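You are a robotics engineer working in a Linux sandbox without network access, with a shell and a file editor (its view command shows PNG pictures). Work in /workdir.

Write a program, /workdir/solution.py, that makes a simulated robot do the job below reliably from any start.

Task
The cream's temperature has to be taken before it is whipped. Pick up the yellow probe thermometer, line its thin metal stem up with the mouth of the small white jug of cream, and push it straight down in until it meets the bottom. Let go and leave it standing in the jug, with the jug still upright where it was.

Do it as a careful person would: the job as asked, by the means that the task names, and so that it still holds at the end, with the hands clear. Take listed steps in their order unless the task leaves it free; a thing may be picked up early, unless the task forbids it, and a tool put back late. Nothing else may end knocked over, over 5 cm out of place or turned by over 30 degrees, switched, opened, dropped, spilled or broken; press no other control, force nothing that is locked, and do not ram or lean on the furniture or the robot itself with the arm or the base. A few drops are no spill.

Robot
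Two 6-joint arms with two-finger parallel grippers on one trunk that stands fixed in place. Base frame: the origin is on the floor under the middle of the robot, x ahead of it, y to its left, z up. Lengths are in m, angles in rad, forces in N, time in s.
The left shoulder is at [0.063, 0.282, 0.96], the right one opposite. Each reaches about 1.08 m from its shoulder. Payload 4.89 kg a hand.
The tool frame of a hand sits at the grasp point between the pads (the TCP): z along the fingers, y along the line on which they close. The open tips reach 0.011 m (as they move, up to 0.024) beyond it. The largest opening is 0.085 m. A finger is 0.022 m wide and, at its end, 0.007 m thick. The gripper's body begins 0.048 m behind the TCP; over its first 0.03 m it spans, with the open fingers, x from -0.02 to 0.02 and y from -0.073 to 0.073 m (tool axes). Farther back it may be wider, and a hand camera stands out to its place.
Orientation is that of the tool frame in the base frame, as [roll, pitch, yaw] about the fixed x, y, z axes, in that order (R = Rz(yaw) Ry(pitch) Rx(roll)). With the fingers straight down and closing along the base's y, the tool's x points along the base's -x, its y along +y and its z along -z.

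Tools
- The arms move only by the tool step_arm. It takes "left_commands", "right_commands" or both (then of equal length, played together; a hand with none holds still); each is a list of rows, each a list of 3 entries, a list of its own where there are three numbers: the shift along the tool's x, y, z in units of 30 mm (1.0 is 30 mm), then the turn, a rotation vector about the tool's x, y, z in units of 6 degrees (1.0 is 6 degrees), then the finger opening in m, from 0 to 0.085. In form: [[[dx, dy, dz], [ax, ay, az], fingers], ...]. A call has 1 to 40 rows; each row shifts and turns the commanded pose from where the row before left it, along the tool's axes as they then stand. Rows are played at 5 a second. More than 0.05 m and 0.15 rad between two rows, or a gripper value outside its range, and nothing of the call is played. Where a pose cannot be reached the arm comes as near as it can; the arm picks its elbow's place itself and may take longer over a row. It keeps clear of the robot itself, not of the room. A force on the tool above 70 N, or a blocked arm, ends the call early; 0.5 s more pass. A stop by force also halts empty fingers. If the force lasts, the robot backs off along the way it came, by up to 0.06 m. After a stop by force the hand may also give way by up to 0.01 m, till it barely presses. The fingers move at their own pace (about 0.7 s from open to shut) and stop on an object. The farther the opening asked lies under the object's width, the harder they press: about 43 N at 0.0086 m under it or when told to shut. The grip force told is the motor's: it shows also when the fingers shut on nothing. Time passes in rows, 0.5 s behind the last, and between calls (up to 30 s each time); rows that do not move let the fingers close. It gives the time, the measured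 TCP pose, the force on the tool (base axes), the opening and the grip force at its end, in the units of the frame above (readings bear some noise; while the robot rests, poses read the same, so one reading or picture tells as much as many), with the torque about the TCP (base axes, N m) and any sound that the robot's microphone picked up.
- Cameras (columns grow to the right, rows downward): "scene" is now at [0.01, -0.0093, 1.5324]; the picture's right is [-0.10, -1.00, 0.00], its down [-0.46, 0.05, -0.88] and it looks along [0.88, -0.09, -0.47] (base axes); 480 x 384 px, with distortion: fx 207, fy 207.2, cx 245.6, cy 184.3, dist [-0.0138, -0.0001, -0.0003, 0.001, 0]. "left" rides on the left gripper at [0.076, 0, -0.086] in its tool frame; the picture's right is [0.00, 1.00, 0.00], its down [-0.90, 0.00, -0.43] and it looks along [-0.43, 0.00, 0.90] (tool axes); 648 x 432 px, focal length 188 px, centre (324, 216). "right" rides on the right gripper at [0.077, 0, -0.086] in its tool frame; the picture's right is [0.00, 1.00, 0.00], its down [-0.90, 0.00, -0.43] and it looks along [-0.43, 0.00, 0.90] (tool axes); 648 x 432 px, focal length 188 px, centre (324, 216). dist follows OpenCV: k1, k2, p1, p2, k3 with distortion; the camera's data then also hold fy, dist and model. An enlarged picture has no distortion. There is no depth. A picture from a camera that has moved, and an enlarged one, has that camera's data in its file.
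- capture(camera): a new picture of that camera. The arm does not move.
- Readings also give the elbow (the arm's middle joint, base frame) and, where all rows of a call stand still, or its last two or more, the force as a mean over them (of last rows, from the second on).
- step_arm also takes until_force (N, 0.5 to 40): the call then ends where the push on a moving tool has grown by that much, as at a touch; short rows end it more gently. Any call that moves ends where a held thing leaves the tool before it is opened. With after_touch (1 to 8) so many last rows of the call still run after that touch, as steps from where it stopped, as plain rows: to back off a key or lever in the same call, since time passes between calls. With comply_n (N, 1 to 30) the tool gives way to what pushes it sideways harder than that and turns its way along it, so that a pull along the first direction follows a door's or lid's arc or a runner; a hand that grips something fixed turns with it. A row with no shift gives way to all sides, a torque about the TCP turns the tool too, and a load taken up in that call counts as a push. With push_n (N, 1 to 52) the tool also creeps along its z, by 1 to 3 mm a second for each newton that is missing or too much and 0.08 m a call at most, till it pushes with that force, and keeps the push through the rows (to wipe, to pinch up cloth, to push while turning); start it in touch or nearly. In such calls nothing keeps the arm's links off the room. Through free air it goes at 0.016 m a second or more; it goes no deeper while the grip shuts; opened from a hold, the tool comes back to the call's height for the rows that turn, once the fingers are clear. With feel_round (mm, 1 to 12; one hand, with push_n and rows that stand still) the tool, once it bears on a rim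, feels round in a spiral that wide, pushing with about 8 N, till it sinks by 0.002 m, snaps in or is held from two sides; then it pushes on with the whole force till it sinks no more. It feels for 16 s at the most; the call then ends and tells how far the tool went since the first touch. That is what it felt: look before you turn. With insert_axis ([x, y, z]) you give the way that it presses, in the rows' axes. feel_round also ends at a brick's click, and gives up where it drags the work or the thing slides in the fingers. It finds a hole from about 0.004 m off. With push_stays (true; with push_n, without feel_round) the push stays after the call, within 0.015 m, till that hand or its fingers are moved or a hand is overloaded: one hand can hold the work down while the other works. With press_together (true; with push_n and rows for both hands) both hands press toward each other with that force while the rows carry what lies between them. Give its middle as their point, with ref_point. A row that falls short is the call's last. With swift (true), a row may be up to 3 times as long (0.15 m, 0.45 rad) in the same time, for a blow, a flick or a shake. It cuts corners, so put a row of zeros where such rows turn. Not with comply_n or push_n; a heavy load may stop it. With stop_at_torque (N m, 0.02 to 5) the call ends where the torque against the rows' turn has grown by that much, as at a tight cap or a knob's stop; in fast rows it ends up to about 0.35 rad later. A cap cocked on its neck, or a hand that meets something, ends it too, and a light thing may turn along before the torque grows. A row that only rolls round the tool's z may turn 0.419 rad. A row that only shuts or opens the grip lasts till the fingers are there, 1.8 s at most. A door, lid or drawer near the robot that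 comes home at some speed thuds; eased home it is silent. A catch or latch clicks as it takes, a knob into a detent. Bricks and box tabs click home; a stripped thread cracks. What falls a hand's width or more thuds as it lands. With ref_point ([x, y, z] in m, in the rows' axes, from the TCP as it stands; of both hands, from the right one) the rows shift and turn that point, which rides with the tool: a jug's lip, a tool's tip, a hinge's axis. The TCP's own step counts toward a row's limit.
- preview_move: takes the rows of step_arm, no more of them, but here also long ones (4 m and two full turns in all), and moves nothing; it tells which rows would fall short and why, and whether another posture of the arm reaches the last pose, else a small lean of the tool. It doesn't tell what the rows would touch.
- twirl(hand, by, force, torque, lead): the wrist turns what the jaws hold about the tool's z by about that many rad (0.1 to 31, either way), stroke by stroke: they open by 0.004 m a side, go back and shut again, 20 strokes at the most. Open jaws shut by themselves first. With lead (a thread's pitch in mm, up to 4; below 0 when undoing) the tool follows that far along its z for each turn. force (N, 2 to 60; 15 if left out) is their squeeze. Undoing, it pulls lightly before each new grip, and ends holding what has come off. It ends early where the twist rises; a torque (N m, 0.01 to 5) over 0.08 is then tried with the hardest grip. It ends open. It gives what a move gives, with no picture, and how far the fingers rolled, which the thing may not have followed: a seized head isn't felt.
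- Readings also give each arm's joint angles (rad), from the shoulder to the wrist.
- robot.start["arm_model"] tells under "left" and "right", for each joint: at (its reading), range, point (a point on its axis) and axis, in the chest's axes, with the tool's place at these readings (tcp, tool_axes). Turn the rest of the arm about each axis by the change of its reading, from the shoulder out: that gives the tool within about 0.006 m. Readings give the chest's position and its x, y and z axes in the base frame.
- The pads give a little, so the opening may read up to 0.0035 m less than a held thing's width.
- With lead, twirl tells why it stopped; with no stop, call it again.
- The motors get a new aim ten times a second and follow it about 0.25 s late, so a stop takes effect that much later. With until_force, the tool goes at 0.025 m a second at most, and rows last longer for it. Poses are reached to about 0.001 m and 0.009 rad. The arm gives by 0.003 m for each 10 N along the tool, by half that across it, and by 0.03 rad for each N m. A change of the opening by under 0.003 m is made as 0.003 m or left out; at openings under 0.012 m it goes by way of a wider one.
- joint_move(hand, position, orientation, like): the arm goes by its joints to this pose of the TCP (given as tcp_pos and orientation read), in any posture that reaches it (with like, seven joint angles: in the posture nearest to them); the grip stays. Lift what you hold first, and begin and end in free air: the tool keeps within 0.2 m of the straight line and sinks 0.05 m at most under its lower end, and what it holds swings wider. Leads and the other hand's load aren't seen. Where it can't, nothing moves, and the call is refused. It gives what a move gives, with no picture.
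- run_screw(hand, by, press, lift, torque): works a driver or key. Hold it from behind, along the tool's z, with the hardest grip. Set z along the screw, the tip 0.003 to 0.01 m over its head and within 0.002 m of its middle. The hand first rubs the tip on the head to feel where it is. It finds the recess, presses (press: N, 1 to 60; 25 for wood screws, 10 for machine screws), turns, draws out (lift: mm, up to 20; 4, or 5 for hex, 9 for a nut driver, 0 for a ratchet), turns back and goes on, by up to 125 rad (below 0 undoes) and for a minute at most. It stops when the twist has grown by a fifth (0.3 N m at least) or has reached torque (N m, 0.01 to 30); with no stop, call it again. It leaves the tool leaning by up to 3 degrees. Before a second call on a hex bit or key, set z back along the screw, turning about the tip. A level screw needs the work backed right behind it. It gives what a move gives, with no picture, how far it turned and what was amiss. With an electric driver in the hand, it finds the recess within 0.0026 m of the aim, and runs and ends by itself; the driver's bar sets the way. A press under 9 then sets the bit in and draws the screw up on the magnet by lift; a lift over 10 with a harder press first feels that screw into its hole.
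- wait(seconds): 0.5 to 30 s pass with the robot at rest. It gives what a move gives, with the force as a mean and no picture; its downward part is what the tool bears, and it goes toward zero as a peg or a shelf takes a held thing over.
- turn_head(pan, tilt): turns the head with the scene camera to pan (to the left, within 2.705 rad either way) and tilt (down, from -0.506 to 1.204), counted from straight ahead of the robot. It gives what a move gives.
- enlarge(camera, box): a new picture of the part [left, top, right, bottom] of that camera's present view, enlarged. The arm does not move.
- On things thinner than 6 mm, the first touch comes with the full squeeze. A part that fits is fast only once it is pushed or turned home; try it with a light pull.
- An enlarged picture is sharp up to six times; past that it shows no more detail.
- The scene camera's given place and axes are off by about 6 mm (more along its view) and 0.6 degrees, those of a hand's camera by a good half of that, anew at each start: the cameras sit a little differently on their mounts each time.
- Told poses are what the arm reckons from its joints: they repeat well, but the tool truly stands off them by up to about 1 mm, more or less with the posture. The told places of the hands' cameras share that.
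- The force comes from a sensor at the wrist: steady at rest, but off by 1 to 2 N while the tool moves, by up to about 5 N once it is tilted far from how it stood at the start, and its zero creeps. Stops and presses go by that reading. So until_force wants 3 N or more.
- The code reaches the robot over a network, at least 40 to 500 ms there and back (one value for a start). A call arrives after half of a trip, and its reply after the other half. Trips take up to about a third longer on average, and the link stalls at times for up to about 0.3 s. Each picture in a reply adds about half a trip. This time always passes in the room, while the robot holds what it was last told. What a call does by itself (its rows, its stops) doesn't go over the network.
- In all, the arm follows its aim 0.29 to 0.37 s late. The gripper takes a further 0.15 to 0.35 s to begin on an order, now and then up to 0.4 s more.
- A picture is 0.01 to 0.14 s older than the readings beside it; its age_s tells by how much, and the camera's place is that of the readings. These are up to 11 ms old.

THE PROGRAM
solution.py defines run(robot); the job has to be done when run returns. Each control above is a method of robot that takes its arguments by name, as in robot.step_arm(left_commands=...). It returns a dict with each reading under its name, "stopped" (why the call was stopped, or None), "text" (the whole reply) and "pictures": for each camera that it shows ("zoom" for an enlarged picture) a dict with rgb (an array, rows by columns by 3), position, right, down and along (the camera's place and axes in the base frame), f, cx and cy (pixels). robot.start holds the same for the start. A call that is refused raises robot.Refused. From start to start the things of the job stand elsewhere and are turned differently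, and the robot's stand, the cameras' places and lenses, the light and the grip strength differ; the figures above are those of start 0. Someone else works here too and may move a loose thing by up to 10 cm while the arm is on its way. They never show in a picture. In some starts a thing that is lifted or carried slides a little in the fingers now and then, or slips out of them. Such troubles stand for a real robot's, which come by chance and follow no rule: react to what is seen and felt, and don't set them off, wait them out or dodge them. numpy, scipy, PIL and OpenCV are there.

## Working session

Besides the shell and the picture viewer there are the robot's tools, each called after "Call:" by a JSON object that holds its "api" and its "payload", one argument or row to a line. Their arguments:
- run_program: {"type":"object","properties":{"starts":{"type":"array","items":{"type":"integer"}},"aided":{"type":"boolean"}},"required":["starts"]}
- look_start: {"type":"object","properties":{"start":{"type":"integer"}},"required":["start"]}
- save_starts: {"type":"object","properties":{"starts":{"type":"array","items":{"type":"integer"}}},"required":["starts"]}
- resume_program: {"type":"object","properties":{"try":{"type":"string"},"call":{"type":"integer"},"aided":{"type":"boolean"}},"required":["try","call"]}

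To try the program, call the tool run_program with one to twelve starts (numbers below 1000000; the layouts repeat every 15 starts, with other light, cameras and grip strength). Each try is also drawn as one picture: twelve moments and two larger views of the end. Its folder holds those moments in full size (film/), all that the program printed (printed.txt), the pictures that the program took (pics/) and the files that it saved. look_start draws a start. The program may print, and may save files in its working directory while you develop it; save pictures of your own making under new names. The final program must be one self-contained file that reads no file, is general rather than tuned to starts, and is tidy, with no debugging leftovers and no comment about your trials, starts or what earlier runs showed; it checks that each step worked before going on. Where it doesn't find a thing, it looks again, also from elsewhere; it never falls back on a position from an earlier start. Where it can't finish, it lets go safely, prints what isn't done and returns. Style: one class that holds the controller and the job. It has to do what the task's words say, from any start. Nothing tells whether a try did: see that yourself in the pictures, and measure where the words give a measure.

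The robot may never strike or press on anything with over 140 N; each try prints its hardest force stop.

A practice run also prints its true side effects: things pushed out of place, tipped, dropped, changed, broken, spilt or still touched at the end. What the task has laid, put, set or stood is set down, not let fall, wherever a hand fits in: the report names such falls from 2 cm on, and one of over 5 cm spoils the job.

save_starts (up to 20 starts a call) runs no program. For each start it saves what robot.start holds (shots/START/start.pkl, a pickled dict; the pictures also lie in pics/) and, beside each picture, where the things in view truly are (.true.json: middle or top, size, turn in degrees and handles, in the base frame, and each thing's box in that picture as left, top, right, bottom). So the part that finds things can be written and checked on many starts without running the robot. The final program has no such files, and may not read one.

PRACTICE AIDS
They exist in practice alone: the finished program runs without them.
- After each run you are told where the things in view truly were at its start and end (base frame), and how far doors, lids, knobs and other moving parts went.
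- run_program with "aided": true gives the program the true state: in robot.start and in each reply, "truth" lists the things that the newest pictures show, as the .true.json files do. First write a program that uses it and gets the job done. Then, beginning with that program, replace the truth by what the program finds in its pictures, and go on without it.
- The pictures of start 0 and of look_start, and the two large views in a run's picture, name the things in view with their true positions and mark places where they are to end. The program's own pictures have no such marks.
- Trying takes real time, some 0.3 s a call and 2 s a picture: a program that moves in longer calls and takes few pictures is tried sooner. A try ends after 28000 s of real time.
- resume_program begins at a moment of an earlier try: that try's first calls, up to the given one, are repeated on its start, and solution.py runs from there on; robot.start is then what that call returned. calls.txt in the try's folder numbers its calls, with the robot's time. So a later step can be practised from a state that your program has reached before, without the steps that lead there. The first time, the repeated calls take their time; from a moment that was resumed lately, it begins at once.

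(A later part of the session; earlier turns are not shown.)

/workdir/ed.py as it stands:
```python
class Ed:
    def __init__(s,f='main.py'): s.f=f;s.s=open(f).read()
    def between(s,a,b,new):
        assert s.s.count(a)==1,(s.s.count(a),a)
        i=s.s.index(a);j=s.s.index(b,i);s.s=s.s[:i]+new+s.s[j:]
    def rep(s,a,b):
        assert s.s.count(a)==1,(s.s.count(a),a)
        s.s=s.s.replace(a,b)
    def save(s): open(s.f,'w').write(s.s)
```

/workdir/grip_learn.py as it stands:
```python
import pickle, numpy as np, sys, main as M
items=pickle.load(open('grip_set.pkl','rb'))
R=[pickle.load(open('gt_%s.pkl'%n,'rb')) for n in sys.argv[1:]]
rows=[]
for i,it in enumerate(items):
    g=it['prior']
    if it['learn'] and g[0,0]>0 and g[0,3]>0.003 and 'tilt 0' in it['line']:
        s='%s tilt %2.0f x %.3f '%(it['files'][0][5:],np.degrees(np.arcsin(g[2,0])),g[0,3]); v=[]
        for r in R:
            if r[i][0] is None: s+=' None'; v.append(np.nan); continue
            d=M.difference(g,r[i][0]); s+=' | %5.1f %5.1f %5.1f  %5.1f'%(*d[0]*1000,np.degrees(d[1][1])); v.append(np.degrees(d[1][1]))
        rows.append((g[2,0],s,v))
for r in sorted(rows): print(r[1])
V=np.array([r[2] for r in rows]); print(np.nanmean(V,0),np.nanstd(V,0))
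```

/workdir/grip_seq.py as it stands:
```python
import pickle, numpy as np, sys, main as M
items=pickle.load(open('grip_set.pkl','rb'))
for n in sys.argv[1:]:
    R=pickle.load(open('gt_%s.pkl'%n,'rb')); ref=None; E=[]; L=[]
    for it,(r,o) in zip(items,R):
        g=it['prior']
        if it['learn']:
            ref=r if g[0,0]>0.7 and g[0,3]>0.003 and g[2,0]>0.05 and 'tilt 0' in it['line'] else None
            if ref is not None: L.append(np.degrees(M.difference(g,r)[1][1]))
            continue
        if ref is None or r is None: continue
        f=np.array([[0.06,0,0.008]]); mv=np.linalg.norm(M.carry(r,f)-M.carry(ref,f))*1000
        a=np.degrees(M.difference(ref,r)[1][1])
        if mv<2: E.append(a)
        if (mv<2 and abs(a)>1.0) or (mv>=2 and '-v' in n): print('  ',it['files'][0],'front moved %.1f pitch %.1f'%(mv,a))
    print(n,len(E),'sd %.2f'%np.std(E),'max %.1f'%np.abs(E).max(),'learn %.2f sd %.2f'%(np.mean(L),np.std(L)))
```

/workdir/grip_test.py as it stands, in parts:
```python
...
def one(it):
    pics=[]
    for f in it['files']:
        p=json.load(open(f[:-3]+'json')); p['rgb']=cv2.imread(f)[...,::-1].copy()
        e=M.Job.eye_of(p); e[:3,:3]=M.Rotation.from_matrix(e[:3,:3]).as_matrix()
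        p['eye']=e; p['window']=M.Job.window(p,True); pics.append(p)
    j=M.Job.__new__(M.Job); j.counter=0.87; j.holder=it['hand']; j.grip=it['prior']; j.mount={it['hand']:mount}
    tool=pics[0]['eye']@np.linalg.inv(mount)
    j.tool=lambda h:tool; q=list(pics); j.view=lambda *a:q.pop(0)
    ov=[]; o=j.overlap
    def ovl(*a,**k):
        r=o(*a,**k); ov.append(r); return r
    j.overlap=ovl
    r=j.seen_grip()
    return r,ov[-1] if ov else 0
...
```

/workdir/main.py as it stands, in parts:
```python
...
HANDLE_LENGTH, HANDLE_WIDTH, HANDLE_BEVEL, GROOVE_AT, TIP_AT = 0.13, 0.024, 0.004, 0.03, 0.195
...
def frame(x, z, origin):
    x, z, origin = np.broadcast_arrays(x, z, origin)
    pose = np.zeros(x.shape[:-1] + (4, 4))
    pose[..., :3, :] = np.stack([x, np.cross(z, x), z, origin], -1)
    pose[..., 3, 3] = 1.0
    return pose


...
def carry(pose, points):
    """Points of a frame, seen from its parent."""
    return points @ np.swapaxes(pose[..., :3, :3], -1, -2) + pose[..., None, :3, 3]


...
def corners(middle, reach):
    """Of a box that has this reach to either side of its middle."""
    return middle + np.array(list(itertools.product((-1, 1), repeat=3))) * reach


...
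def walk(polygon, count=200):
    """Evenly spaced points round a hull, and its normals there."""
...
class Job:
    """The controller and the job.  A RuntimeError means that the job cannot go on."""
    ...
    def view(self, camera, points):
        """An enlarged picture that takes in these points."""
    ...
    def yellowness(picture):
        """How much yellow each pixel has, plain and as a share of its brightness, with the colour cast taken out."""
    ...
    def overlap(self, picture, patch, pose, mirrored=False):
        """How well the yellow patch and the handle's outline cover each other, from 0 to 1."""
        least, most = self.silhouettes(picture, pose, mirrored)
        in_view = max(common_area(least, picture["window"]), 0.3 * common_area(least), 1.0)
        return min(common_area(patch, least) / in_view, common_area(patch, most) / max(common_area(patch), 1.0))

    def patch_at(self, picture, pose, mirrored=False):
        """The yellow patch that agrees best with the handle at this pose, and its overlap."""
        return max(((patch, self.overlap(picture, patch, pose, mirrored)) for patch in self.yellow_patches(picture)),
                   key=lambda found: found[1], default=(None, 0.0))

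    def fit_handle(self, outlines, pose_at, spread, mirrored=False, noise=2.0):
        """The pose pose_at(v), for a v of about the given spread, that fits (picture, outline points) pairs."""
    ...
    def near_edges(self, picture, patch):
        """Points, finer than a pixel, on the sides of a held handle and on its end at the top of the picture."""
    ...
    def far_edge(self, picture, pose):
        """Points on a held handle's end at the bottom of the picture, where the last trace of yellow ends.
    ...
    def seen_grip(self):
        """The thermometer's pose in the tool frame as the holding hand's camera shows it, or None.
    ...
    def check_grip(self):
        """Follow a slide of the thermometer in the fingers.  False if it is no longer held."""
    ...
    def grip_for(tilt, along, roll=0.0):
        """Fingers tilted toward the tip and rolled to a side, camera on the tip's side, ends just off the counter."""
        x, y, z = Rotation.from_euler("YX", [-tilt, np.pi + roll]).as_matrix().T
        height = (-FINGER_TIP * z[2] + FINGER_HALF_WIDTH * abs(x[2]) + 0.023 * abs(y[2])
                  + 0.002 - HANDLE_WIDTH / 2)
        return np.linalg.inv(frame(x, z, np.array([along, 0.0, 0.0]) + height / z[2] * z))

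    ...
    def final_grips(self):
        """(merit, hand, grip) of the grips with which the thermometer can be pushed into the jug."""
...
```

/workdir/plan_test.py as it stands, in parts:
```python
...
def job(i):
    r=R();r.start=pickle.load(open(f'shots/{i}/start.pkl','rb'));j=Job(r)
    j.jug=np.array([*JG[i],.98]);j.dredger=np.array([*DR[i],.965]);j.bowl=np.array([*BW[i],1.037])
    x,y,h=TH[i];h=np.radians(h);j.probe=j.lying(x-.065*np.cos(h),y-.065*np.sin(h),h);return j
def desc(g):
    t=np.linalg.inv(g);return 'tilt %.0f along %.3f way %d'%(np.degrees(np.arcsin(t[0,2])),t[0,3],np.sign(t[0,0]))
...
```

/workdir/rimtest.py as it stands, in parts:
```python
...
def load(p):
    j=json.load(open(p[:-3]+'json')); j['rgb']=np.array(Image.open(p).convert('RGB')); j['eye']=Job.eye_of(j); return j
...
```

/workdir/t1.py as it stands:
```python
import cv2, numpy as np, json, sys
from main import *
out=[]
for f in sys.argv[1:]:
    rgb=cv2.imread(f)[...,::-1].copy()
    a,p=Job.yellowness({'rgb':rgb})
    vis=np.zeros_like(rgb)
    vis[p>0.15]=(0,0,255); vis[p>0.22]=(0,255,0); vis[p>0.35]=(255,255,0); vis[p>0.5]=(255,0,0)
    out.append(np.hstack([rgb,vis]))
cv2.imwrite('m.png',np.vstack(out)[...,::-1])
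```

```bash
cd /workdir && grep -n "def seen_grip" -A28 main.py; cat plan_test.py; cat cover.py
```

```text
633:    def seen_grip(self):
634-        """The thermometer's pose in the tool frame as the holding hand's camera shows it, or None.
635-
636-        Between the fingers the handle is in deep shade, so the fine measure rests on its two ends.
637-        """
638-        hand, tool = self.holder, self.tool(self.holder)
639-        pose, spread = tool @ self.grip, [0.02, 0.003, 0.01, 0.2]
640-
641-        def pose_at(v):
642-            axes = Rotation.from_rotvec([0, v[3], 0]).as_matrix()
643-            return pose @ frame(axes[:, 0], axes[:, 2], v[:3])
644-
645-        whole = self.view(hand, carry(pose, corners(0.0, [0.09, 0.02, 0.015])))
646-        patch, _ = self.patch_at(whole, pose)
647-        if patch is None:
648-            return None
649-        pose = self.fit_handle([(whole, walk(patch)[0])], pose_at, spread)
650-        near_end = np.array([0.052 * np.sign(self.grip[0, 0]), 0.0, 0.008])
651-        close = self.view(hand, carry(pose, corners(near_end, [0.022, 0.02, 0.004])))
652-        end_patch, _ = self.patch_at(close, pose)
653-        if end_patch is None:
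654-            return None
655-        outlines = [(whole, self.far_edge(whole, pose)), (close, self.near_edges(close, end_patch))]
656-        pose = self.fit_handle(outlines, pose_at, spread, noise=0.5)
657-        return np.linalg.inv(tool) @ pose if self.overlap(whole, patch, pose) > 0.7 else None
658-
659-    def check_grip(self):
660-        """Follow a slide of the thermometer in the fingers.  False if it is no longer held."""
661-        if not self.holding():
import pickle,json,glob,time,sys,numpy as np
import main as S
from main import *
np.set_printoptions(precision=3,suppress=True,linewidth=200)
TH=[(.811,-.224,-122),(.902,.005,175),(.761,-.113,-125),(.755,-.072,-86),(.857,.043,108),(.945,-.091,-63),(.935,-.229,-57),(.79,.155,-115),(.788,.184,132),(.857,-.195,-40),(.772,-.211,-14),(.837,-.09,-144),(.851,-.276,158),(.864,-.105,-14),(.84,-.276,17)]
JG=[(.7,.273),(.801,.14),(.704,.249),(.865,.125),(.799,.291),(.741,-.009),(.786,.258),(.966,.21),(.958,.396),(.773,.039),(.867,.072),(1.013,.143),(.86,.163),(1.04,.272),(1.091,.298)]
DR=[(1.05,.027),(1.092,-.164),(.908,-.15),(1.1,-.105),(.99,.07),(1.1,-.18),(1.09,-.03),(1.05,.018),(1.03,-.05),(1.05,-.143),(1.045,-.232),(1.043,-.17),(1.043,-.29),(1.052,.002),(1.098,-.067)]
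BW=[(.843,-.493),(.893,-.493),(.793,-.543),(.893,-.543),(.793,-.493),(.893,-.443),(.893,-.493),(.843,-.443),(.893,-.443),(.843,-.443),(.843,-.493),(.843,-.443),(.843,-.493),(.843,-.493),(.893,-.493)]
class R: pass
def job(i):
    r=R();r.start=pickle.load(open(f'shots/{i}/start.pkl','rb'));j=Job(r)
    j.jug=np.array([*JG[i],.98]);j.dredger=np.array([*DR[i],.965]);j.bowl=np.array([*BW[i],1.037])
    x,y,h=TH[i];h=np.radians(h);j.probe=j.lying(x-.065*np.cos(h),y-.065*np.sin(h),h);return j
def desc(g):
    t=np.linalg.inv(g);return 'tilt %.0f along %.3f way %d'%(np.degrees(np.arcsin(t[0,2])),t[0,3],np.sign(t[0,0]))
if __name__=='__main__':
  for i in range(15):
    j=job(i);t=time.time()
    try:
        h,g,d=j.plan_grasp();s=f'{h} {desc(g)} ease {j.grasp_ease(h,j.probe,g):.2f}'
        if not d:
            m,p=j.plan_lay_down(h,g,j.final_grips());j.probe=p;s+=f' RELAY {m:.2f} at {p[:2,3]} {np.degrees(np.arctan2(p[1,0],p[0,0])):.0f} -> '
            h,g,d=j.plan_grasp();s+=f'{h} {desc(g)} {d}'
        m,hd,tw=j.plan_push(h,g);s+=f' push {m:.2f} {np.degrees(hd):.0f} {np.degrees(tw-hd):.0f}'
    except RuntimeError as e: s=str(e)
    print(i,s,round(time.time()-t,1))
from plan_test import *
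import sys
from multiprocessing import Pool
MODE=sys.argv[1]
def one(a):
    i,k=a;rng=np.random.default_rng(i*100+k);j=job(i)
    for _ in range(200):
        x,y,h=TH[i];d=rng.uniform(.04,.1);an=rng.uniform(0,6.283);h=np.radians(h+rng.uniform(-15,15));x+=d*np.cos(an);y+=d*np.sin(an)
        j.probe=j.lying(x-.065*np.cos(h),y-.065*np.sin(h),h)
        if MODE=='any': h=rng.uniform(0,6.283);j.probe=j.lying(rng.uniform(.7,1.02),rng.uniform(-.36,.42),h)
        sp=carry(j.probe,j.spine())
        cols=[[*j.jug[:2],.045,1],[*j.dredger[:2],.034,1],[*j.bowl[:2],.125,1]]
        if j.clearance(sp,0.012,cols).min()>0.005 and j.probe[0,3]>0.68: break
    t=time.time();p0=j.probe;s=''
    try:
        for _ in range(3):
            plan=j.plan_grasp()
            if plan is None:
                hd,g,by=j.plan_drag();j.probe=shifted(j.probe,by);s+='drag '
            else:
                hd,g,d=plan;s+='direct' if d else 'roll%.0f'%abs(np.degrees(np.arcsin(g[2,1]/np.hypot(g[2,1],g[1,1]))));break
        else: s+='FAIL'
    except RuntimeError as e: s+='FAIL'
    return i,s,p0[:2,3].round(3),round(np.degrees(h)),(p0[:2,3]-j.jug[:2]).round(2),round(time.time()-t,1)
if __name__=='__main__':
    res=Pool(2).map(one,[(i,k) for i in range(15) for k in range(int(sys.argv[2]))])
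    import collections
    print(collections.Counter(r[1] for r in res),max(r[-1] for r in res))
    for r in res:
        if 'FAIL' in r[1]: print(r)
```

```bash
cd /workdir && python3 - <<'E'
from ed import Ed
e=Ed()
e.between("    def seen_grip(self):","    def check_grip(self):",'''    def seen_grip(self):
        """The thermometer's pose in the tool frame as the holding hand's camera shows it, or None.

        Between the fingers the handle is in deep shade, so the fine measure rests on its two ends.
        """
        hand, tool = self.holder, self.tool(self.holder)
        believed, spread = tool @ self.grip, [0.02, 0.003, 0.01, 0.2]

        def pose_at(v):
            axes = Rotation.from_rotvec([0, v[3], 0]).as_matrix()
            return believed @ frame(axes[:, 0], axes[:, 2], v[:3])

        whole = self.view(hand, carry(believed, corners(0.0, [0.09, 0.02, 0.015])))
        patch, _ = self.patch_at(whole, believed)
        if patch is None:
            return None
        pose = self.fit_handle([(whole, walk(patch)[0])], pose_at, spread)
        far_end = self.far_edge(whole, pose)
        if len(far_end):
            near_end = np.array([0.052 * np.sign(self.grip[0, 0]), 0.0, 0.008])
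            close = self.view(hand, carry(pose, corners(near_end, [0.022, 0.02, 0.004])))
            end_patch, _ = self.patch_at(close, pose)
            if end_patch is None:
                return None
            outlines = [(whole, far_end), (close, self.near_edges(close, end_patch))]
            pose = self.fit_handle(outlines, pose_at, spread, noise=0.5)
        return np.linalg.inv(tool) @ pose if self.overlap(whole, patch, pose) > 0.7 else None

''')
e.rep("halves = np.array([HANDLE_LENGTH, HANDLE_WIDTH, HANDLE_WIDTH]) / 2","halves = np.array([YELLOW_LENGTH, HANDLE_WIDTH, HANDLE_WIDTH]) / 2")
e.rep("HANDLE_LENGTH, HANDLE_WIDTH, HANDLE_BEVEL, GROOVE_AT, TIP_AT = 0.13, 0.024, 0.004, 0.03, 0.195","HANDLE_LENGTH, HANDLE_WIDTH, HANDLE_BEVEL, TIP_AT = 0.13, 0.024, 0.004, 0.195\nYELLOW_LENGTH = 0.1268")
e.save()
E
grep -n GROOVE_AT main.py
sed -i 's/    r=j.seen_grip()/    fe=j.far_edge; nf=[]\n    def far(*a):\n        v=fe(*a); nf.append(len(v)); return v\n    j.far_edge=far\n    r=j.seen_grip()\n    if nf and not nf[0] and r is not None:\n        d=M.difference(it["prior"],r); print("  nofar",it["files"][0],it["learn"],it["prior"][:3,3].round(3),it["prior"][:3,0].round(2),np.round(d[0]*1000,1),np.degrees(d[1][1]).round(1))/' grip_test.py
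OMP_NUM_THREADS=1 python3 grip_test.py main | sort; python3 grip_seq.py main; python3 grip_learn.py main_v5 main | tail -36
```

```text
  nofar runs/021_start3/pics/028_zoom.png True [-0.012  0.     0.013] [ 0.98 -0.    0.2 ] [ 0.   0.5 -2.1] -1.8
  nofar runs/021_start3/pics/032_zoom.png False [-0.012  0.     0.013] [ 0.98 -0.    0.2 ] [ 0.1  0.6 -2.4] -2.1
  nofar runs/021_start3/pics/037_zoom.png False [-0.012  0.     0.013] [ 0.98 -0.    0.2 ] [1.6 0.3 5.5] 1.6
  nofar runs/021_start3/pics/043_zoom.png False [-0.011  0.     0.014] [0.98 0.   0.19] [0.2 0.4 7.3] 2.5
  nofar runs/022_start4/pics/032_zoom.png False [-0.01  -0.     0.024] [ 0.94  0.   -0.35] [ 2.7 -1.   4. ] -0.8
  nofar runs/022_start5/pics/025_zoom.png True [-0.031 -0.     0.001] [0.87 0.   0.5 ] [0.5 0.9 2.8] -2.6
  nofar runs/022_start5/pics/029_zoom.png False [-0.031 -0.     0.001] [0.87 0.   0.5 ] [0.5 0.9 1.1] -3.5
  nofar runs/022_start5/pics/032_zoom.png False [-0.032  0.     0.004] [0.89 0.   0.45] [0.2 0.7 3.4] 0.6
  nofar runs/022_start5/pics/036_zoom.png False [-0.032  0.     0.003] [0.88 0.   0.47] [-0.   0.7 -1.1] 1.9
  nofar runs/025_start13/pics/128_zoom.png True [0.008 0.002 0.019] [0.89 0.   0.45] [3.6 0.4 1.7] 7.1
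  nofar runs/025_start13/pics/132_zoom.png False [0.008 0.002 0.019] [0.89 0.   0.45] [4.4 0.5 2.2] 8.2
  nofar runs/025_start13/pics/135_zoom.png False [0.008 0.002 0.019] [0.89 0.   0.45] [ 2.7  0.8 -0.1] 5.7
  nofar runs/025_start13/pics/139_zoom.png False [0.008 0.002 0.019] [0.89 0.   0.45] [3.1 0.6 2.1] 5.5
  nofar runs/025_start13/pics/182_zoom.png True [0.008 0.002 0.019] [0.89 0.   0.45] [ 3.9 -0.1  1.4] 8.0
  nofar runs/025_start13/pics/185_zoom.png False [0.008 0.002 0.019] [0.89 0.   0.45] [4.4 0.3 2.1] 8.7
  nofar runs/025_start13/pics/189_zoom.png False [0.008 0.002 0.019] [0.89 0.   0.45] [ 4.7  0.2 -1.6] 8.1
  nofar runs/025_start13/pics/203_zoom.png False [0.009 0.002 0.019] [0.89 0.   0.46] [4.9 0.1 2.9] 8.1
  nofar runs/025_start3/pics/033_zoom.png True [0.011 0.    0.021] [0.94 0.   0.34] [-2.7  0.1 10.2] -0.8
  nofar runs/025_start3/pics/037_zoom.png False [0.011 0.    0.021] [0.94 0.   0.34] [-1.9 -0.2  8.2] 1.6
  nofar runs/025_start3/pics/065_zoom.png True [-0.012 -0.     0.013] [ 0.94 -0.    0.34] [-0.  -0.   5.4] -4.2
  nofar runs/025_start3/pics/069_zoom.png False [-0.012 -0.     0.013] [ 0.94 -0.    0.34] [0.2 0.1 0.7] -8.7
  nofar runs/025_start3/pics/074_zoom.png False [-0.012  0.     0.015] [0.95 0.   0.3 ] [-3.2  1.2  7.6] 8.0
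  nofar runs/025_start3/pics/078_zoom.png False [-0.013  0.     0.019] [0.97 0.   0.26] [-2.5  1.2 -3.9] -0.7
  nofar runs/025_start3/pics/084_zoom.png False [-0.013  0.     0.019] [0.97 0.   0.26] [-0.5  1.9 17. ] 11.7
  nofar runs/025_start3/pics/188_zoom.png True [0.012 0.    0.021] [ 0.94 -0.    0.35] [-2.4  0.1  8.7] 0.1
  nofar runs/025_start3/pics/191_zoom.png False [0.012 0.    0.021] [ 0.94 -0.    0.35] [-2.1  0.1  8. ] 0.9
  nofar runs/025_start5/pics/054_zoom.png True [-0.012  0.     0.013] [ 0.98 -0.    0.21] [ 0.2 -0.6 -4. ] -2.3
  nofar runs/025_start5/pics/058_zoom.png False [-0.012  0.     0.013] [ 0.98 -0.    0.21] [ 0.3 -0.7  4.2] 4.1
  nofar runs/025_start5/pics/063_zoom.png False [-0.012  0.     0.013] [ 0.98 -0.    0.21] [-0.2 -1.1 -1.2] -3.6
  nofar runs/025_start5/pics/069_zoom.png False [-0.012  0.     0.013] [ 0.98 -0.    0.21] [-0.1 -0.9 -1.8] -2.6
  nofar runs/025_start7/pics/053_zoom.png True [-0.012 -0.     0.013] [ 0.94 -0.    0.35] [ 1.2  0.3 -5.2] -8.9
  nofar runs/025_start7/pics/056_zoom.png False [-0.012 -0.     0.013] [ 0.94 -0.    0.35] [-0.1  0.2  5.3] -2.8
  nofar runs/025_start7/pics/061_zoom.png False [-0.012 -0.     0.013] [ 0.94 -0.    0.35] [-2.9  1.2  3.7] 5.7
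  nofar runs/025_start7/pics/065_zoom.png False [-0.017 -0.     0.016] [ 0.96 -0.    0.29] [2.3 0.4 6.6] 7.8
  nofar runs/025_start7/pics/072_zoom.png False [-0.017 -0.     0.016] [ 0.96 -0.    0.29] [0.3 0.9 8.7] 5.7
  nofar runs/025_start7/pics/077_zoom.png False [-0.014  0.     0.015] [ 0.95 -0.    0.31] [-1.   0.5  7.1] 6.7
  nofar runs/025_start7/pics/081_zoom.png False [-0.013  0.     0.012] [0.94 0.   0.35] [-1.8  1.3  2.9] 4.8
  nofar runs/025_start7/pics/086_zoom.png False [-0.015  0.     0.015] [ 0.95 -0.    0.31] [-0.7  1.6  6.6] 11.9
  nofar runs/025_start7/pics/092_zoom.png False [-0.015  0.     0.015] [ 0.95 -0.    0.31] [-0.3  1.4 10.8] 2.7
  nofar runs/025_start7/pics/097_zoom.png False [-0.013  0.     0.012] [0.94 0.   0.35] [ 0.1  1.3 10.2] 6.9
  nofar runs/025_start7/pics/101_zoom.png False [-0.012  0.     0.006] [0.88 0.   0.48] [0.7 1.4 1. ] -4.8
  nofar runs/025_start7/pics/107_zoom.png False [-0.012  0.     0.006] [0.88 0.   0.48] [ 0.4  1.5 -0.5] -4.5
  nofar runs/025_start7/pics/112_zoom.png False [-0.012  0.     0.006] [0.88 0.   0.48] [0.4 1.4 0.7] -4.7
  nofar runs/025_start7/pics/116_zoom.png False [-0.013  0.     0.005] [0.88 0.   0.48] [ 3.1  0.5 -1.9] -9.3
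  nofar runs/025_start7/pics/119_zoom.png False [-0.013  0.     0.005] [0.88 0.   0.48] [ 2.9  0.4 -1.1] -8.9
  nofar runs/026_start20/pics/039_zoom.png False [0.015 0.    0.033] [ 0.76 -0.    0.65] [-2.1 -0.3  4.5] 3.4
318 none 1 [0.763 0.875 0.901 0.926 0.951]
runs/021_start7/pics/032_zoom.png False [-0.043 -0.     0.029] [ 0.89  0.   -0.46] 0.8 (array([ 5.1,  0.1, -4.5]), np.float64(8.0))
runs/021_start7/pics/036_zoom.png False [-0.043 -0.     0.029] [ 0.89  0.   -0.46] 0.79 (array([ 0.4, -2.5, -1.1]), np.float64(3.9))
runs/025_start3/pics/136_zoom.png False [ 0.009 -0.001  0.038] [0.96 0.   0.28] 0.75 (array([-2.9, -0.8, 14.4]), np.float64(1.9))
runs/025_start3/pics/145_zoom.png False [ 0.009 -0.001  0.037] [0.96 0.   0.28] 0.76 (array([-2.9, -0.8, 14.2]), np.float64(1.7))
runs/025_start3/pics/153_zoom.png False [ 0.009 -0.001  0.037] [0.96 0.   0.29] 0.76 (array([-0.1, -0.6, 14.1]), np.float64(1.4))
runs/025_start7/pics/194_zoom.png False [ 0.011 -0.001  0.03 ] [0.94 0.   0.34] 0.83 (array([-3.8, -2.7,  6.5]), np.float64(-8.3))
runs/025_start8/pics/191_zoom.png True [0.008 0.    0.026] [0.79 0.   0.61] 0.85 (array([ 3.6, -0.1,  7.9]), np.float64(12.4))
runs/026_start16/pics/058_zoom.png False [ 0.016 -0.002  0.07 ] [-0.78 -0.   -0.62] 0.66 None
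runs/026_start22/pics/081_zoom.png True [-0.032  0.     0.033] [ 0.91  0.   -0.42] 0.85 (array([ 3.1,  4. , -5.9]), np.float64(8.1))
   runs/025_start0/pics/105_zoom.png front moved 1.7 pitch 1.4
   runs/025_start0/pics/109_zoom.png front moved 1.9 pitch 1.8
   runs/025_start0/pics/115_zoom.png front moved 1.8 pitch 1.4
   runs/025_start8/pics/106_zoom.png front moved 1.4 pitch 1.3
   runs/026_start19/pics/086_zoom.png front moved 0.7 pitch 1.1
main 77 sd 0.44 max 1.8 learn -0.10 sd 0.34
026_start19/pics/030_zoom.png tilt -20 x 0.011  |   1.4  -0.9   6.4   -1.6 |   3.0  -0.9   7.0   -1.0
022_start14/pics/028_zoom.png tilt  0 x 0.012  |  -1.1  -0.7   0.7   -1.1 |   0.4  -0.7   1.7   -0.0
022_start13/pics/048_zoom.png tilt  5 x 0.012  |  -0.3  -1.2  -4.0   -1.5 |   1.0  -1.2  -2.5    0.2
026_start23/pics/025_zoom.png tilt  5 x 0.020  |  -1.4   5.9  -2.1   -2.1 |   0.0   5.9  -0.8   -0.7
025_start13/pics/079_zoom.png tilt  5 x 0.012  |   0.3  -1.4  -3.9   -1.4 |   1.7  -1.4  -2.4    0.2
026_start17/pics/027_zoom.png tilt  5 x 0.019  |  -0.6  -0.2  -2.3   -1.8 |   0.8  -0.2  -1.0   -0.3
021_start2/pics/029_zoom.png tilt  5 x 0.012  |  -0.8   2.3   1.5   -1.3 |   0.6   2.3   2.8    0.1
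022_start8/pics/026_zoom.png tilt  5 x 0.012  |  -1.5   0.4  -3.6   -1.5 |  -0.1   0.4  -2.3   -0.2
026_start15/pics/028_zoom.png tilt  5 x 0.020  |  -1.4   3.7   4.4   -1.1 |   0.1   3.7   5.8    0.4
022_start0/pics/028_zoom.png tilt  5 x 0.012  |  -0.5   2.3   4.3   -1.3 |   0.9   2.3   5.5    0.1
026_start22/pics/195_zoom.png tilt 12 x 0.019  |  -1.6   3.4  -3.8   -2.1 |  -0.2   3.4  -2.1   -0.3
026_start24/pics/028_zoom.png tilt 12 x 0.006  |  -1.1   0.4   3.5   -1.4 |   0.4   0.4   4.9    0.2
026_start18/pics/088_zoom.png tilt 12 x 0.007  |  -2.3  -0.4  -2.8   -1.9 |  -0.9  -0.4  -1.3   -0.3
021_start7/pics/066_zoom.png tilt 12 x 0.012  |  -1.3   0.5   1.0   -1.5 |   0.1   0.5   2.5    0.2
026_start25/pics/038_zoom.png tilt 20 x 0.018  |  -2.9   0.4   0.9   -2.5 |  -1.5   0.4   2.9   -0.3
022_start5/pics/066_zoom.png tilt 20 x 0.011  |  -1.8   0.8  -1.5   -2.0 |  -0.3   0.8   0.2    0.3
025_start7/pics/147_zoom.png tilt 20 x 0.011  |  -1.9   0.2   0.9   -2.0 |  -0.5   0.2   2.9    0.3
022_start14/pics/073_zoom.png tilt 20 x 0.011  |  -0.8   3.1  -3.5   -2.2 |   0.6   3.1  -1.6   -0.0
022_start4/pics/068_zoom.png tilt 20 x 0.011  |  -2.3  -1.4   0.4   -2.1 |  -0.9  -1.4   2.3   -0.1
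025_start3/pics/033_zoom.png tilt 20 x 0.011  |  -4.1  -0.3   9.2   -2.3 |  -2.7   0.1  10.2   -0.8
021_start12/pics/069_zoom.png tilt 20 x 0.011  |  -1.5  -1.3  -0.7   -1.9 |  -0.0  -1.3   1.4    0.5
021_start1/pics/068_zoom.png tilt 20 x 0.011  |  -1.7   3.4   1.0   -2.2 |  -0.2   3.4   3.0   -0.1
026_start16/pics/112_zoom.png tilt 20 x 0.007  |   0.1   1.4  -6.0   -2.4 |   1.5   1.4  -4.2   -0.3
026_start19/pics/073_zoom.png tilt 20 x 0.019  |  -2.6  -0.8  -3.2   -2.9 |  -1.2  -0.8  -0.8   -0.2
022_start10/pics/032_zoom.png tilt 20 x 0.012  |  -1.5  -1.0  -3.2   -1.8 |   0.0  -1.0  -1.4    0.6
026_start16/pics/088_zoom.png tilt 20 x 0.019  |  -0.1   1.0  -6.2   -2.9 |   1.4   1.0  -4.0   -0.4
022_start9/pics/091_zoom.png tilt 20 x 0.011  |  -0.5  -0.4  -0.2   -2.3 |   1.0  -0.4   1.7   -0.2
026_start21/pics/028_zoom.png tilt 20 x 0.018  |   0.8   0.6  -6.7   -2.8 |   2.2   0.6  -4.5   -0.4
025_start8/pics/094_zoom.png tilt 30 x 0.010  |  -3.6   0.5  -6.1   -3.0 |  -2.2   0.5  -3.4    0.1
026_start26/pics/116_zoom.png tilt 30 x 0.018  |  -2.1  -0.1  -4.6   -3.9 |  -0.7  -0.1  -1.4   -0.2
021_start6/pics/028_zoom.png tilt 30 x 0.010  |  -2.0  -0.6  -1.4   -3.2 |  -0.5  -0.6   1.4   -0.0
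025_start0/pics/097_zoom.png tilt 30 x 0.011  |  -4.5  -2.8 -11.9   -3.5 |  -3.1  -2.8  -9.2   -0.4
026_start26/pics/074_zoom.png tilt 30 x 0.017  |  -2.1  -0.5  -4.8   -4.2 |  -0.7  -0.5  -1.3   -0.3
026_start20/pics/030_zoom.png tilt 40 x 0.015  |  -5.0  -0.6  -1.5   -6.2 |  -3.6  -0.7   3.4   -0.8
[-2.2960961  -0.12003749] [1.00926115 0.36095181]
```

```bash
cd /workdir && cat > t2.py <<'E'
from plan_test import *
j=job(0)
for tilt in (5,12,20,30,35,40):
    for along in (-0.02,-0.007):
        g=j.grip_for(np.radians(tilt),along)
        butt=np.array([[HANDLE_BEVEL-0.127/2,0,HANDLE_WIDTH/2]])
        _,d,a=carry(np.linalg.inv(j.mount['left'])@g,butt)[0]
        print(tilt,along,round(d/a,3))
for i in range(15):
    j=job(i); print(i,[(h[0],desc(g).replace(' way 1','').replace('tilt ','').replace('along ',''),round(m,2)) for m,h,g in j.final_grips()])
E
python3 t2.py
```

```text
5 -0.02 0.531
5 -0.007 0.606
12 -0.02 0.544
12 -0.007 0.632
20 -0.02 0.554
20 -0.007 0.658
30 -0.02 0.559
30 -0.007 0.68
35 -0.02 0.556
35 -0.007 0.687
40 -0.02 0.55
40 -0.007 0.689
0 [('l', '5 -0.021', np.float64(0.61)), ('l', '5 -0.008', np.float64(0.34)), ('l', '12 -0.023', np.float64(0.97)), ('l', '12 -0.010', np.float64(0.69)), ('l', '20 -0.026', np.float64(1.04)), ('l', '20 -0.013', np.float64(0.97)), ('l', '30 -0.029', np.float64(1.03)), ('l', '30 -0.016', np.float64(0.95)), ('l', '40 -0.033', np.float64(1.0)), ('r', '5 -0.021', np.float64(0.61)), ('r', '5 -0.008', np.float64(0.34)), ('r', '12 -0.023', np.float64(0.95)), ('r', '12 -0.010', np.float64(0.69)), ('r', '20 -0.026', np.float64(1.04)), ('r', '20 -0.013', np.float64(0.89)), ('r', '30 -0.029', np.float64(1.03)), ('r', '30 -0.016', np.float64(0.87)), ('r', '40 -0.033', np.float64(1.0))]
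1 [('l', '5 -0.021', np.float64(0.61)), ('l', '5 -0.008', np.float64(0.34)), ('l', '12 -0.023', np.float64(0.97)), ('l', '12 -0.010', np.float64(0.69)), ('l', '20 -0.026', np.float64(1.04)), ('l', '20 -0.013', np.float64(0.97)), ('l', '30 -0.029', np.float64(1.03)), ('l', '30 -0.016', np.float64(0.95)), ('l', '40 -0.033', np.float64(1.0)), ('l', '40 -0.020', np.float64(0.92)), ('r', '5 -0.021', np.float64(0.61)), ('r', '5 -0.008', np.float64(0.34)), ('r', '12 -0.023', np.float64(0.97)), ('r', '12 -0.010', np.float64(0.69)), ('r', '20 -0.026', np.float64(1.04)), ('r', '20 -0.013', np.float64(0.94)), ('r', '30 -0.029', np.float64(1.03)), ('r', '30 -0.016', np.float64(0.87)), ('r', '40 -0.033', np.float64(1.0))]
2 [('l', '5 -0.021', np.float64(0.61)), ('l', '5 -0.008', np.float64(0.34)), ('l', '12 -0.023', np.float64(0.97)), ('l', '12 -0.010', np.float64(0.69)), ('l', '20 -0.026', np.float64(1.04)), ('l', '20 -0.013', np.float64(0.97)), ('l', '30 -0.029', np.float64(1.03)), ('l', '30 -0.016', np.float64(0.95)), ('l', '40 -0.033', np.float64(1.0)), ('l', '40 -0.020', np.float64(0.92)), ('r', '5 -0.021', np.float64(0.61)), ('r', '5 -0.008', np.float64(0.34)), ('r', '12 -0.023', np.float64(0.97)), ('r', '12 -0.010', np.float64(0.69)), ('r', '20 -0.026', np.float64(1.04)), ('r', '20 -0.013', np.float64(0.94)), ('r', '30 -0.029', np.float64(1.03)), ('r', '30 -0.016', np.float64(0.87)), ('r', '40 -0.033', np.float64(1.0))]
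3 [('l', '5 -0.021', np.float64(0.61)), ('l', '5 -0.008', np.float64(0.34)), ('l', '12 -0.023', np.float64(0.97)), ('l', '12 -0.010', np.float64(0.69)), ('l', '20 -0.026', np.float64(1.04)), ('l', '20 -0.013', np.float64(0.97)), ('l', '30 -0.029', np.float64(1.03)), ('l', '30 -0.016', np.float64(0.95)), ('l', '40 -0.033', np.float64(1.0)), ('r', '5 -0.021', np.float64(0.61)), ('r', '5 -0.008', np.float64(0.34)), ('r', '12 -0.023', np.float64(0.9)), ('r', '12 -0.010', np.float64(0.66)), ('r', '20 -0.026', np.float64(1.04)), ('r', '20 -0.013', np.float64(0.89)), ('r', '30 -0.029', np.float64(1.03)), ('r', '30 -0.016', np.float64(0.84)), ('r', '40 -0.033', np.float64(1.0)), ('r', '40 -0.020', np.float64(0.84))]
4 [('l', '5 -0.021', np.float64(0.61)), ('l', '5 -0.008', np.float64(0.34)), ('l', '12 -0.023', np.float64(0.97)), ('l', '12 -0.010', np.float64(0.69)), ('l', '20 -0.026', np.float64(1.04)), ('l', '20 -0.013', np.float64(0.97)), ('l', '30 -0.029', np.float64(1.03)), ('l', '30 -0.016', np.float64(0.95)), ('l', '40 -0.033', np.float64(1.0)), ('r', '5 -0.021', np.float64(0.54)), ('r', '5 -0.008', np.float64(0.26)), ('r', '12 -0.023', np.float64(0.9)), ('r', '12 -0.010', np.float64(0.61)), ('r', '20 -0.026', np.float64(1.04)), ('r', '20 -0.013', np.float64(0.78)), ('r', '30 -0.029', np.float64(0.68)), ('r', '30 -0.016', np.float64(0.71))]
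5 [('l', '5 -0.021', np.float64(0.61)), ('l', '5 -0.008', np.float64(0.34)), ('l', '12 -0.023', np.float64(0.97)), ('l', '12 -0.010', np.float64(0.69)), ('l', '20 -0.026', np.float64(1.04)), ('l', '20 -0.013', np.float64(0.97)), ('l', '30 -0.029', np.float64(1.03)), ('l', '30 -0.016', np.float64(0.95)), ('l', '40 -0.033', np.float64(1.0)), ('l', '40 -0.020', np.float64(0.92)), ('r', '5 -0.021', np.float64(0.61)), ('r', '5 -0.008', np.float64(0.34)), ('r', '12 -0.023', np.float64(0.97)), ('r', '12 -0.010', np.float64(0.69)), ('r', '20 -0.026', np.float64(1.04)), ('r', '20 -0.013', np.float64(0.97)), ('r', '30 -0.029', np.float64(1.03)), ('r', '30 -0.016', np.float64(0.95)), ('r', '40 -0.033', np.float64(1.0))]
6 [('l', '5 -0.021', np.float64(0.61)), ('l', '5 -0.008', np.float64(0.34)), ('l', '12 -0.023', np.float64(0.97)), ('l', '12 -0.010', np.float64(0.69)), ('l', '20 -0.026', np.float64(1.04)), ('l', '20 -0.013', np.float64(0.97)), ('l', '30 -0.029', np.float64(1.03)), ('l', '30 -0.016', np.float64(0.95)), ('l', '40 -0.033', np.float64(1.0)), ('r', '5 -0.021', np.float64(0.54)), ('r', '5 -0.008', np.float64(0.31)), ('r', '12 -0.023', np.float64(0.9)), ('r', '12 -0.010', np.float64(0.61)), ('r', '20 -0.026', np.float64(1.04)), ('r', '20 -0.013', np.float64(0.81)), ('r', '30 -0.029', np.float64(1.03)), ('r', '30 -0.016', np.float64(0.81)), ('r', '40 -0.033', np.float64(0.64))]
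7 [('l', '5 -0.021', np.float64(0.61)), ('l', '5 -0.008', np.float64(0.34)), ('l', '12 -0.023', np.float64(0.97)), ('l', '12 -0.010', np.float64(0.69)), ('l', '20 -0.026', np.float64(1.04)), ('l', '20 -0.013', np.float64(0.94)), ('l', '30 -0.029', np.float64(1.03)), ('l', '30 -0.016', np.float64(0.87)), ('l', '40 -0.033', np.float64(1.0))]
8 [('l', '5 -0.021', np.float64(0.47)), ('l', '5 -0.008', np.float64(0.21)), ('l', '12 -0.023', np.float64(0.96)), ('l', '12 -0.010', np.float64(0.65)), ('l', '20 -0.026', np.float64(1.04)), ('l', '20 -0.013', np.float64(0.91)), ('l', '30 -0.029', np.float64(1.03)), ('l', '30 -0.016', np.float64(0.81)), ('l', '40 -0.033', np.float64(1.0))]
9 [('l', '5 -0.021', np.float64(0.61)), ('l', '5 -0.008', np.float64(0.34)), ('l', '12 -0.023', np.float64(0.97)), ('l', '12 -0.010', np.float64(0.69)), ('l', '20 -0.026', np.float64(1.04)), ('l', '20 -0.013', np.float64(0.97)), ('l', '30 -0.029', np.float64(1.03)), ('l', '30 -0.016', np.float64(0.95)), ('l', '40 -0.033', np.float64(1.0)), ('r', '5 -0.021', np.float64(0.61)), ('r', '5 -0.008', np.float64(0.34)), ('r', '12 -0.023', np.float64(0.97)), ('r', '12 -0.010', np.float64(0.69)), ('r', '20 -0.026', np.float64(1.04)), ('r', '20 -0.013', np.float64(0.97)), ('r', '30 -0.029', np.float64(1.03)), ('r', '30 -0.016', np.float64(0.95)), ('r', '40 -0.033', np.float64(1.0))]
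10 [('l', '5 -0.021', np.float64(0.61)), ('l', '5 -0.008', np.float64(0.34)), ('l', '12 -0.023', np.float64(0.97)), ('l', '12 -0.010', np.float64(0.69)), ('l', '20 -0.026', np.float64(1.04)), ('l', '20 -0.013', np.float64(0.97)), ('l', '30 -0.029', np.float64(1.03)), ('l', '30 -0.016', np.float64(0.92)), ('l', '40 -0.033', np.float64(1.0)), ('l', '40 -0.020', np.float64(0.85)), ('r', '5 -0.021', np.float64(0.61)), ('r', '5 -0.008', np.float64(0.34)), ('r', '12 -0.023', np.float64(0.95)), ('r', '12 -0.010', np.float64(0.69)), ('r', '20 -0.026', np.float64(1.04)), ('r', '20 -0.013', np.float64(0.89)), ('r', '30 -0.029', np.float64(1.03)), ('r', '30 -0.016', np.float64(0.87)), ('r', '40 -0.033', np.float64(1.0))]
11 [('l', '5 -0.021', np.float64(0.54)), ('l', '5 -0.008', np.float64(0.31)), ('l', '12 -0.023', np.float64(0.9)), ('l', '12 -0.010', np.float64(0.61)), ('l', '20 -0.026', np.float64(1.04)), ('l', '20 -0.013', np.float64(0.81)), ('l', '30 -0.029', np.float64(1.03)), ('l', '30 -0.016', np.float64(0.81)), ('l', '40 -0.033', np.float64(0.65))]
12 [('l', '5 -0.021', np.float64(0.61)), ('l', '5 -0.008', np.float64(0.34)), ('l', '12 -0.023', np.float64(0.97)), ('l', '12 -0.010', np.float64(0.69)), ('l', '20 -0.026', np.float64(1.04)), ('l', '20 -0.013', np.float64(0.97)), ('l', '30 -0.029', np.float64(1.03)), ('l', '30 -0.016', np.float64(0.95)), ('l', '40 -0.033', np.float64(1.0)), ('l', '40 -0.020', np.float64(0.89)), ('r', '5 -0.021', np.float64(0.54)), ('r', '5 -0.008', np.float64(0.32)), ('r', '12 -0.023', np.float64(0.9)), ('r', '12 -0.010', np.float64(0.61)), ('r', '20 -0.026', np.float64(1.04)), ('r', '20 -0.013', np.float64(0.81)), ('r', '30 -0.029', np.float64(1.03)), ('r', '30 -0.016', np.float64(0.81)), ('r', '40 -0.033', np.float64(0.71))]
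13 [('l', '5 -0.021', np.float64(0.54)), ('l', '5 -0.008', np.float64(0.31)), ('l', '12 -0.023', np.float64(0.9)), ('l', '12 -0.010', np.float64(0.61)), ('l', '20 -0.026', np.float64(1.04)), ('l', '20 -0.013', np.float64(0.78)), ('l', '30 -0.029', np.float64(1.03)), ('l', '30 -0.016', np.float64(0.81)), ('l', '40 -0.033', np.float64(0.68))]
14 [('l', '5 -0.021', np.float64(0.54)), ('l', '5 -0.008', np.float64(0.26)), ('l', '12 -0.023', np.float64(0.81)), ('l', '12 -0.010', np.float64(0.56)), ('l', '20 -0.026', np.float64(0.86)), ('l', '20 -0.013', np.float64(0.78)), ('l', '30 -0.029', np.float64(0.31)), ('l', '30 -0.016', np.float64(0.41))]
```

```bash
cd /workdir && python3 t1.py runs/026_start20/pics/039_zoom.png runs/025_start8/pics/191_zoom.png runs/025_start13/pics/132_zoom.png; python3 - <<'E'
import cv2,numpy as np,json
from main import *
f='/workdir/runs/026_start20/pics/039_zoom.png'
rgb=cv2.imread(f)[...,::-1].copy(); a,p=Job.yellowness({'rgb':rgb}); j=json.load(open(f[:-3]+'json'))
print(j['cy']+0.72*j['f']); print(a[330:432:2,316:332].mean(1).astype(int)); print((100*p[330:432:2,316:332].mean(1)).astype(int))
E
```

```text
381.02799999999996
[ 42  42  42  42  42  43  59  93 110 110  96  46   5  -2   0   6   8  13
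  19  25  28  29  29  28  27  22  18  12  -1  -8  -7  -6   0   0   1   1
   1   1   0   1   1   1   1   0   1   1   1   0   0   0   0]
[53 53 51 51 51 51 58 54 58 59 51 26  3 -1  0  9 14 13 15 16 16 16 16 16
 16 14 11  7  0 -4 -4 -3  0  2  2  3  2  3  2  3  3  4  3  2  3  3  3  2
  2  2  2]
```

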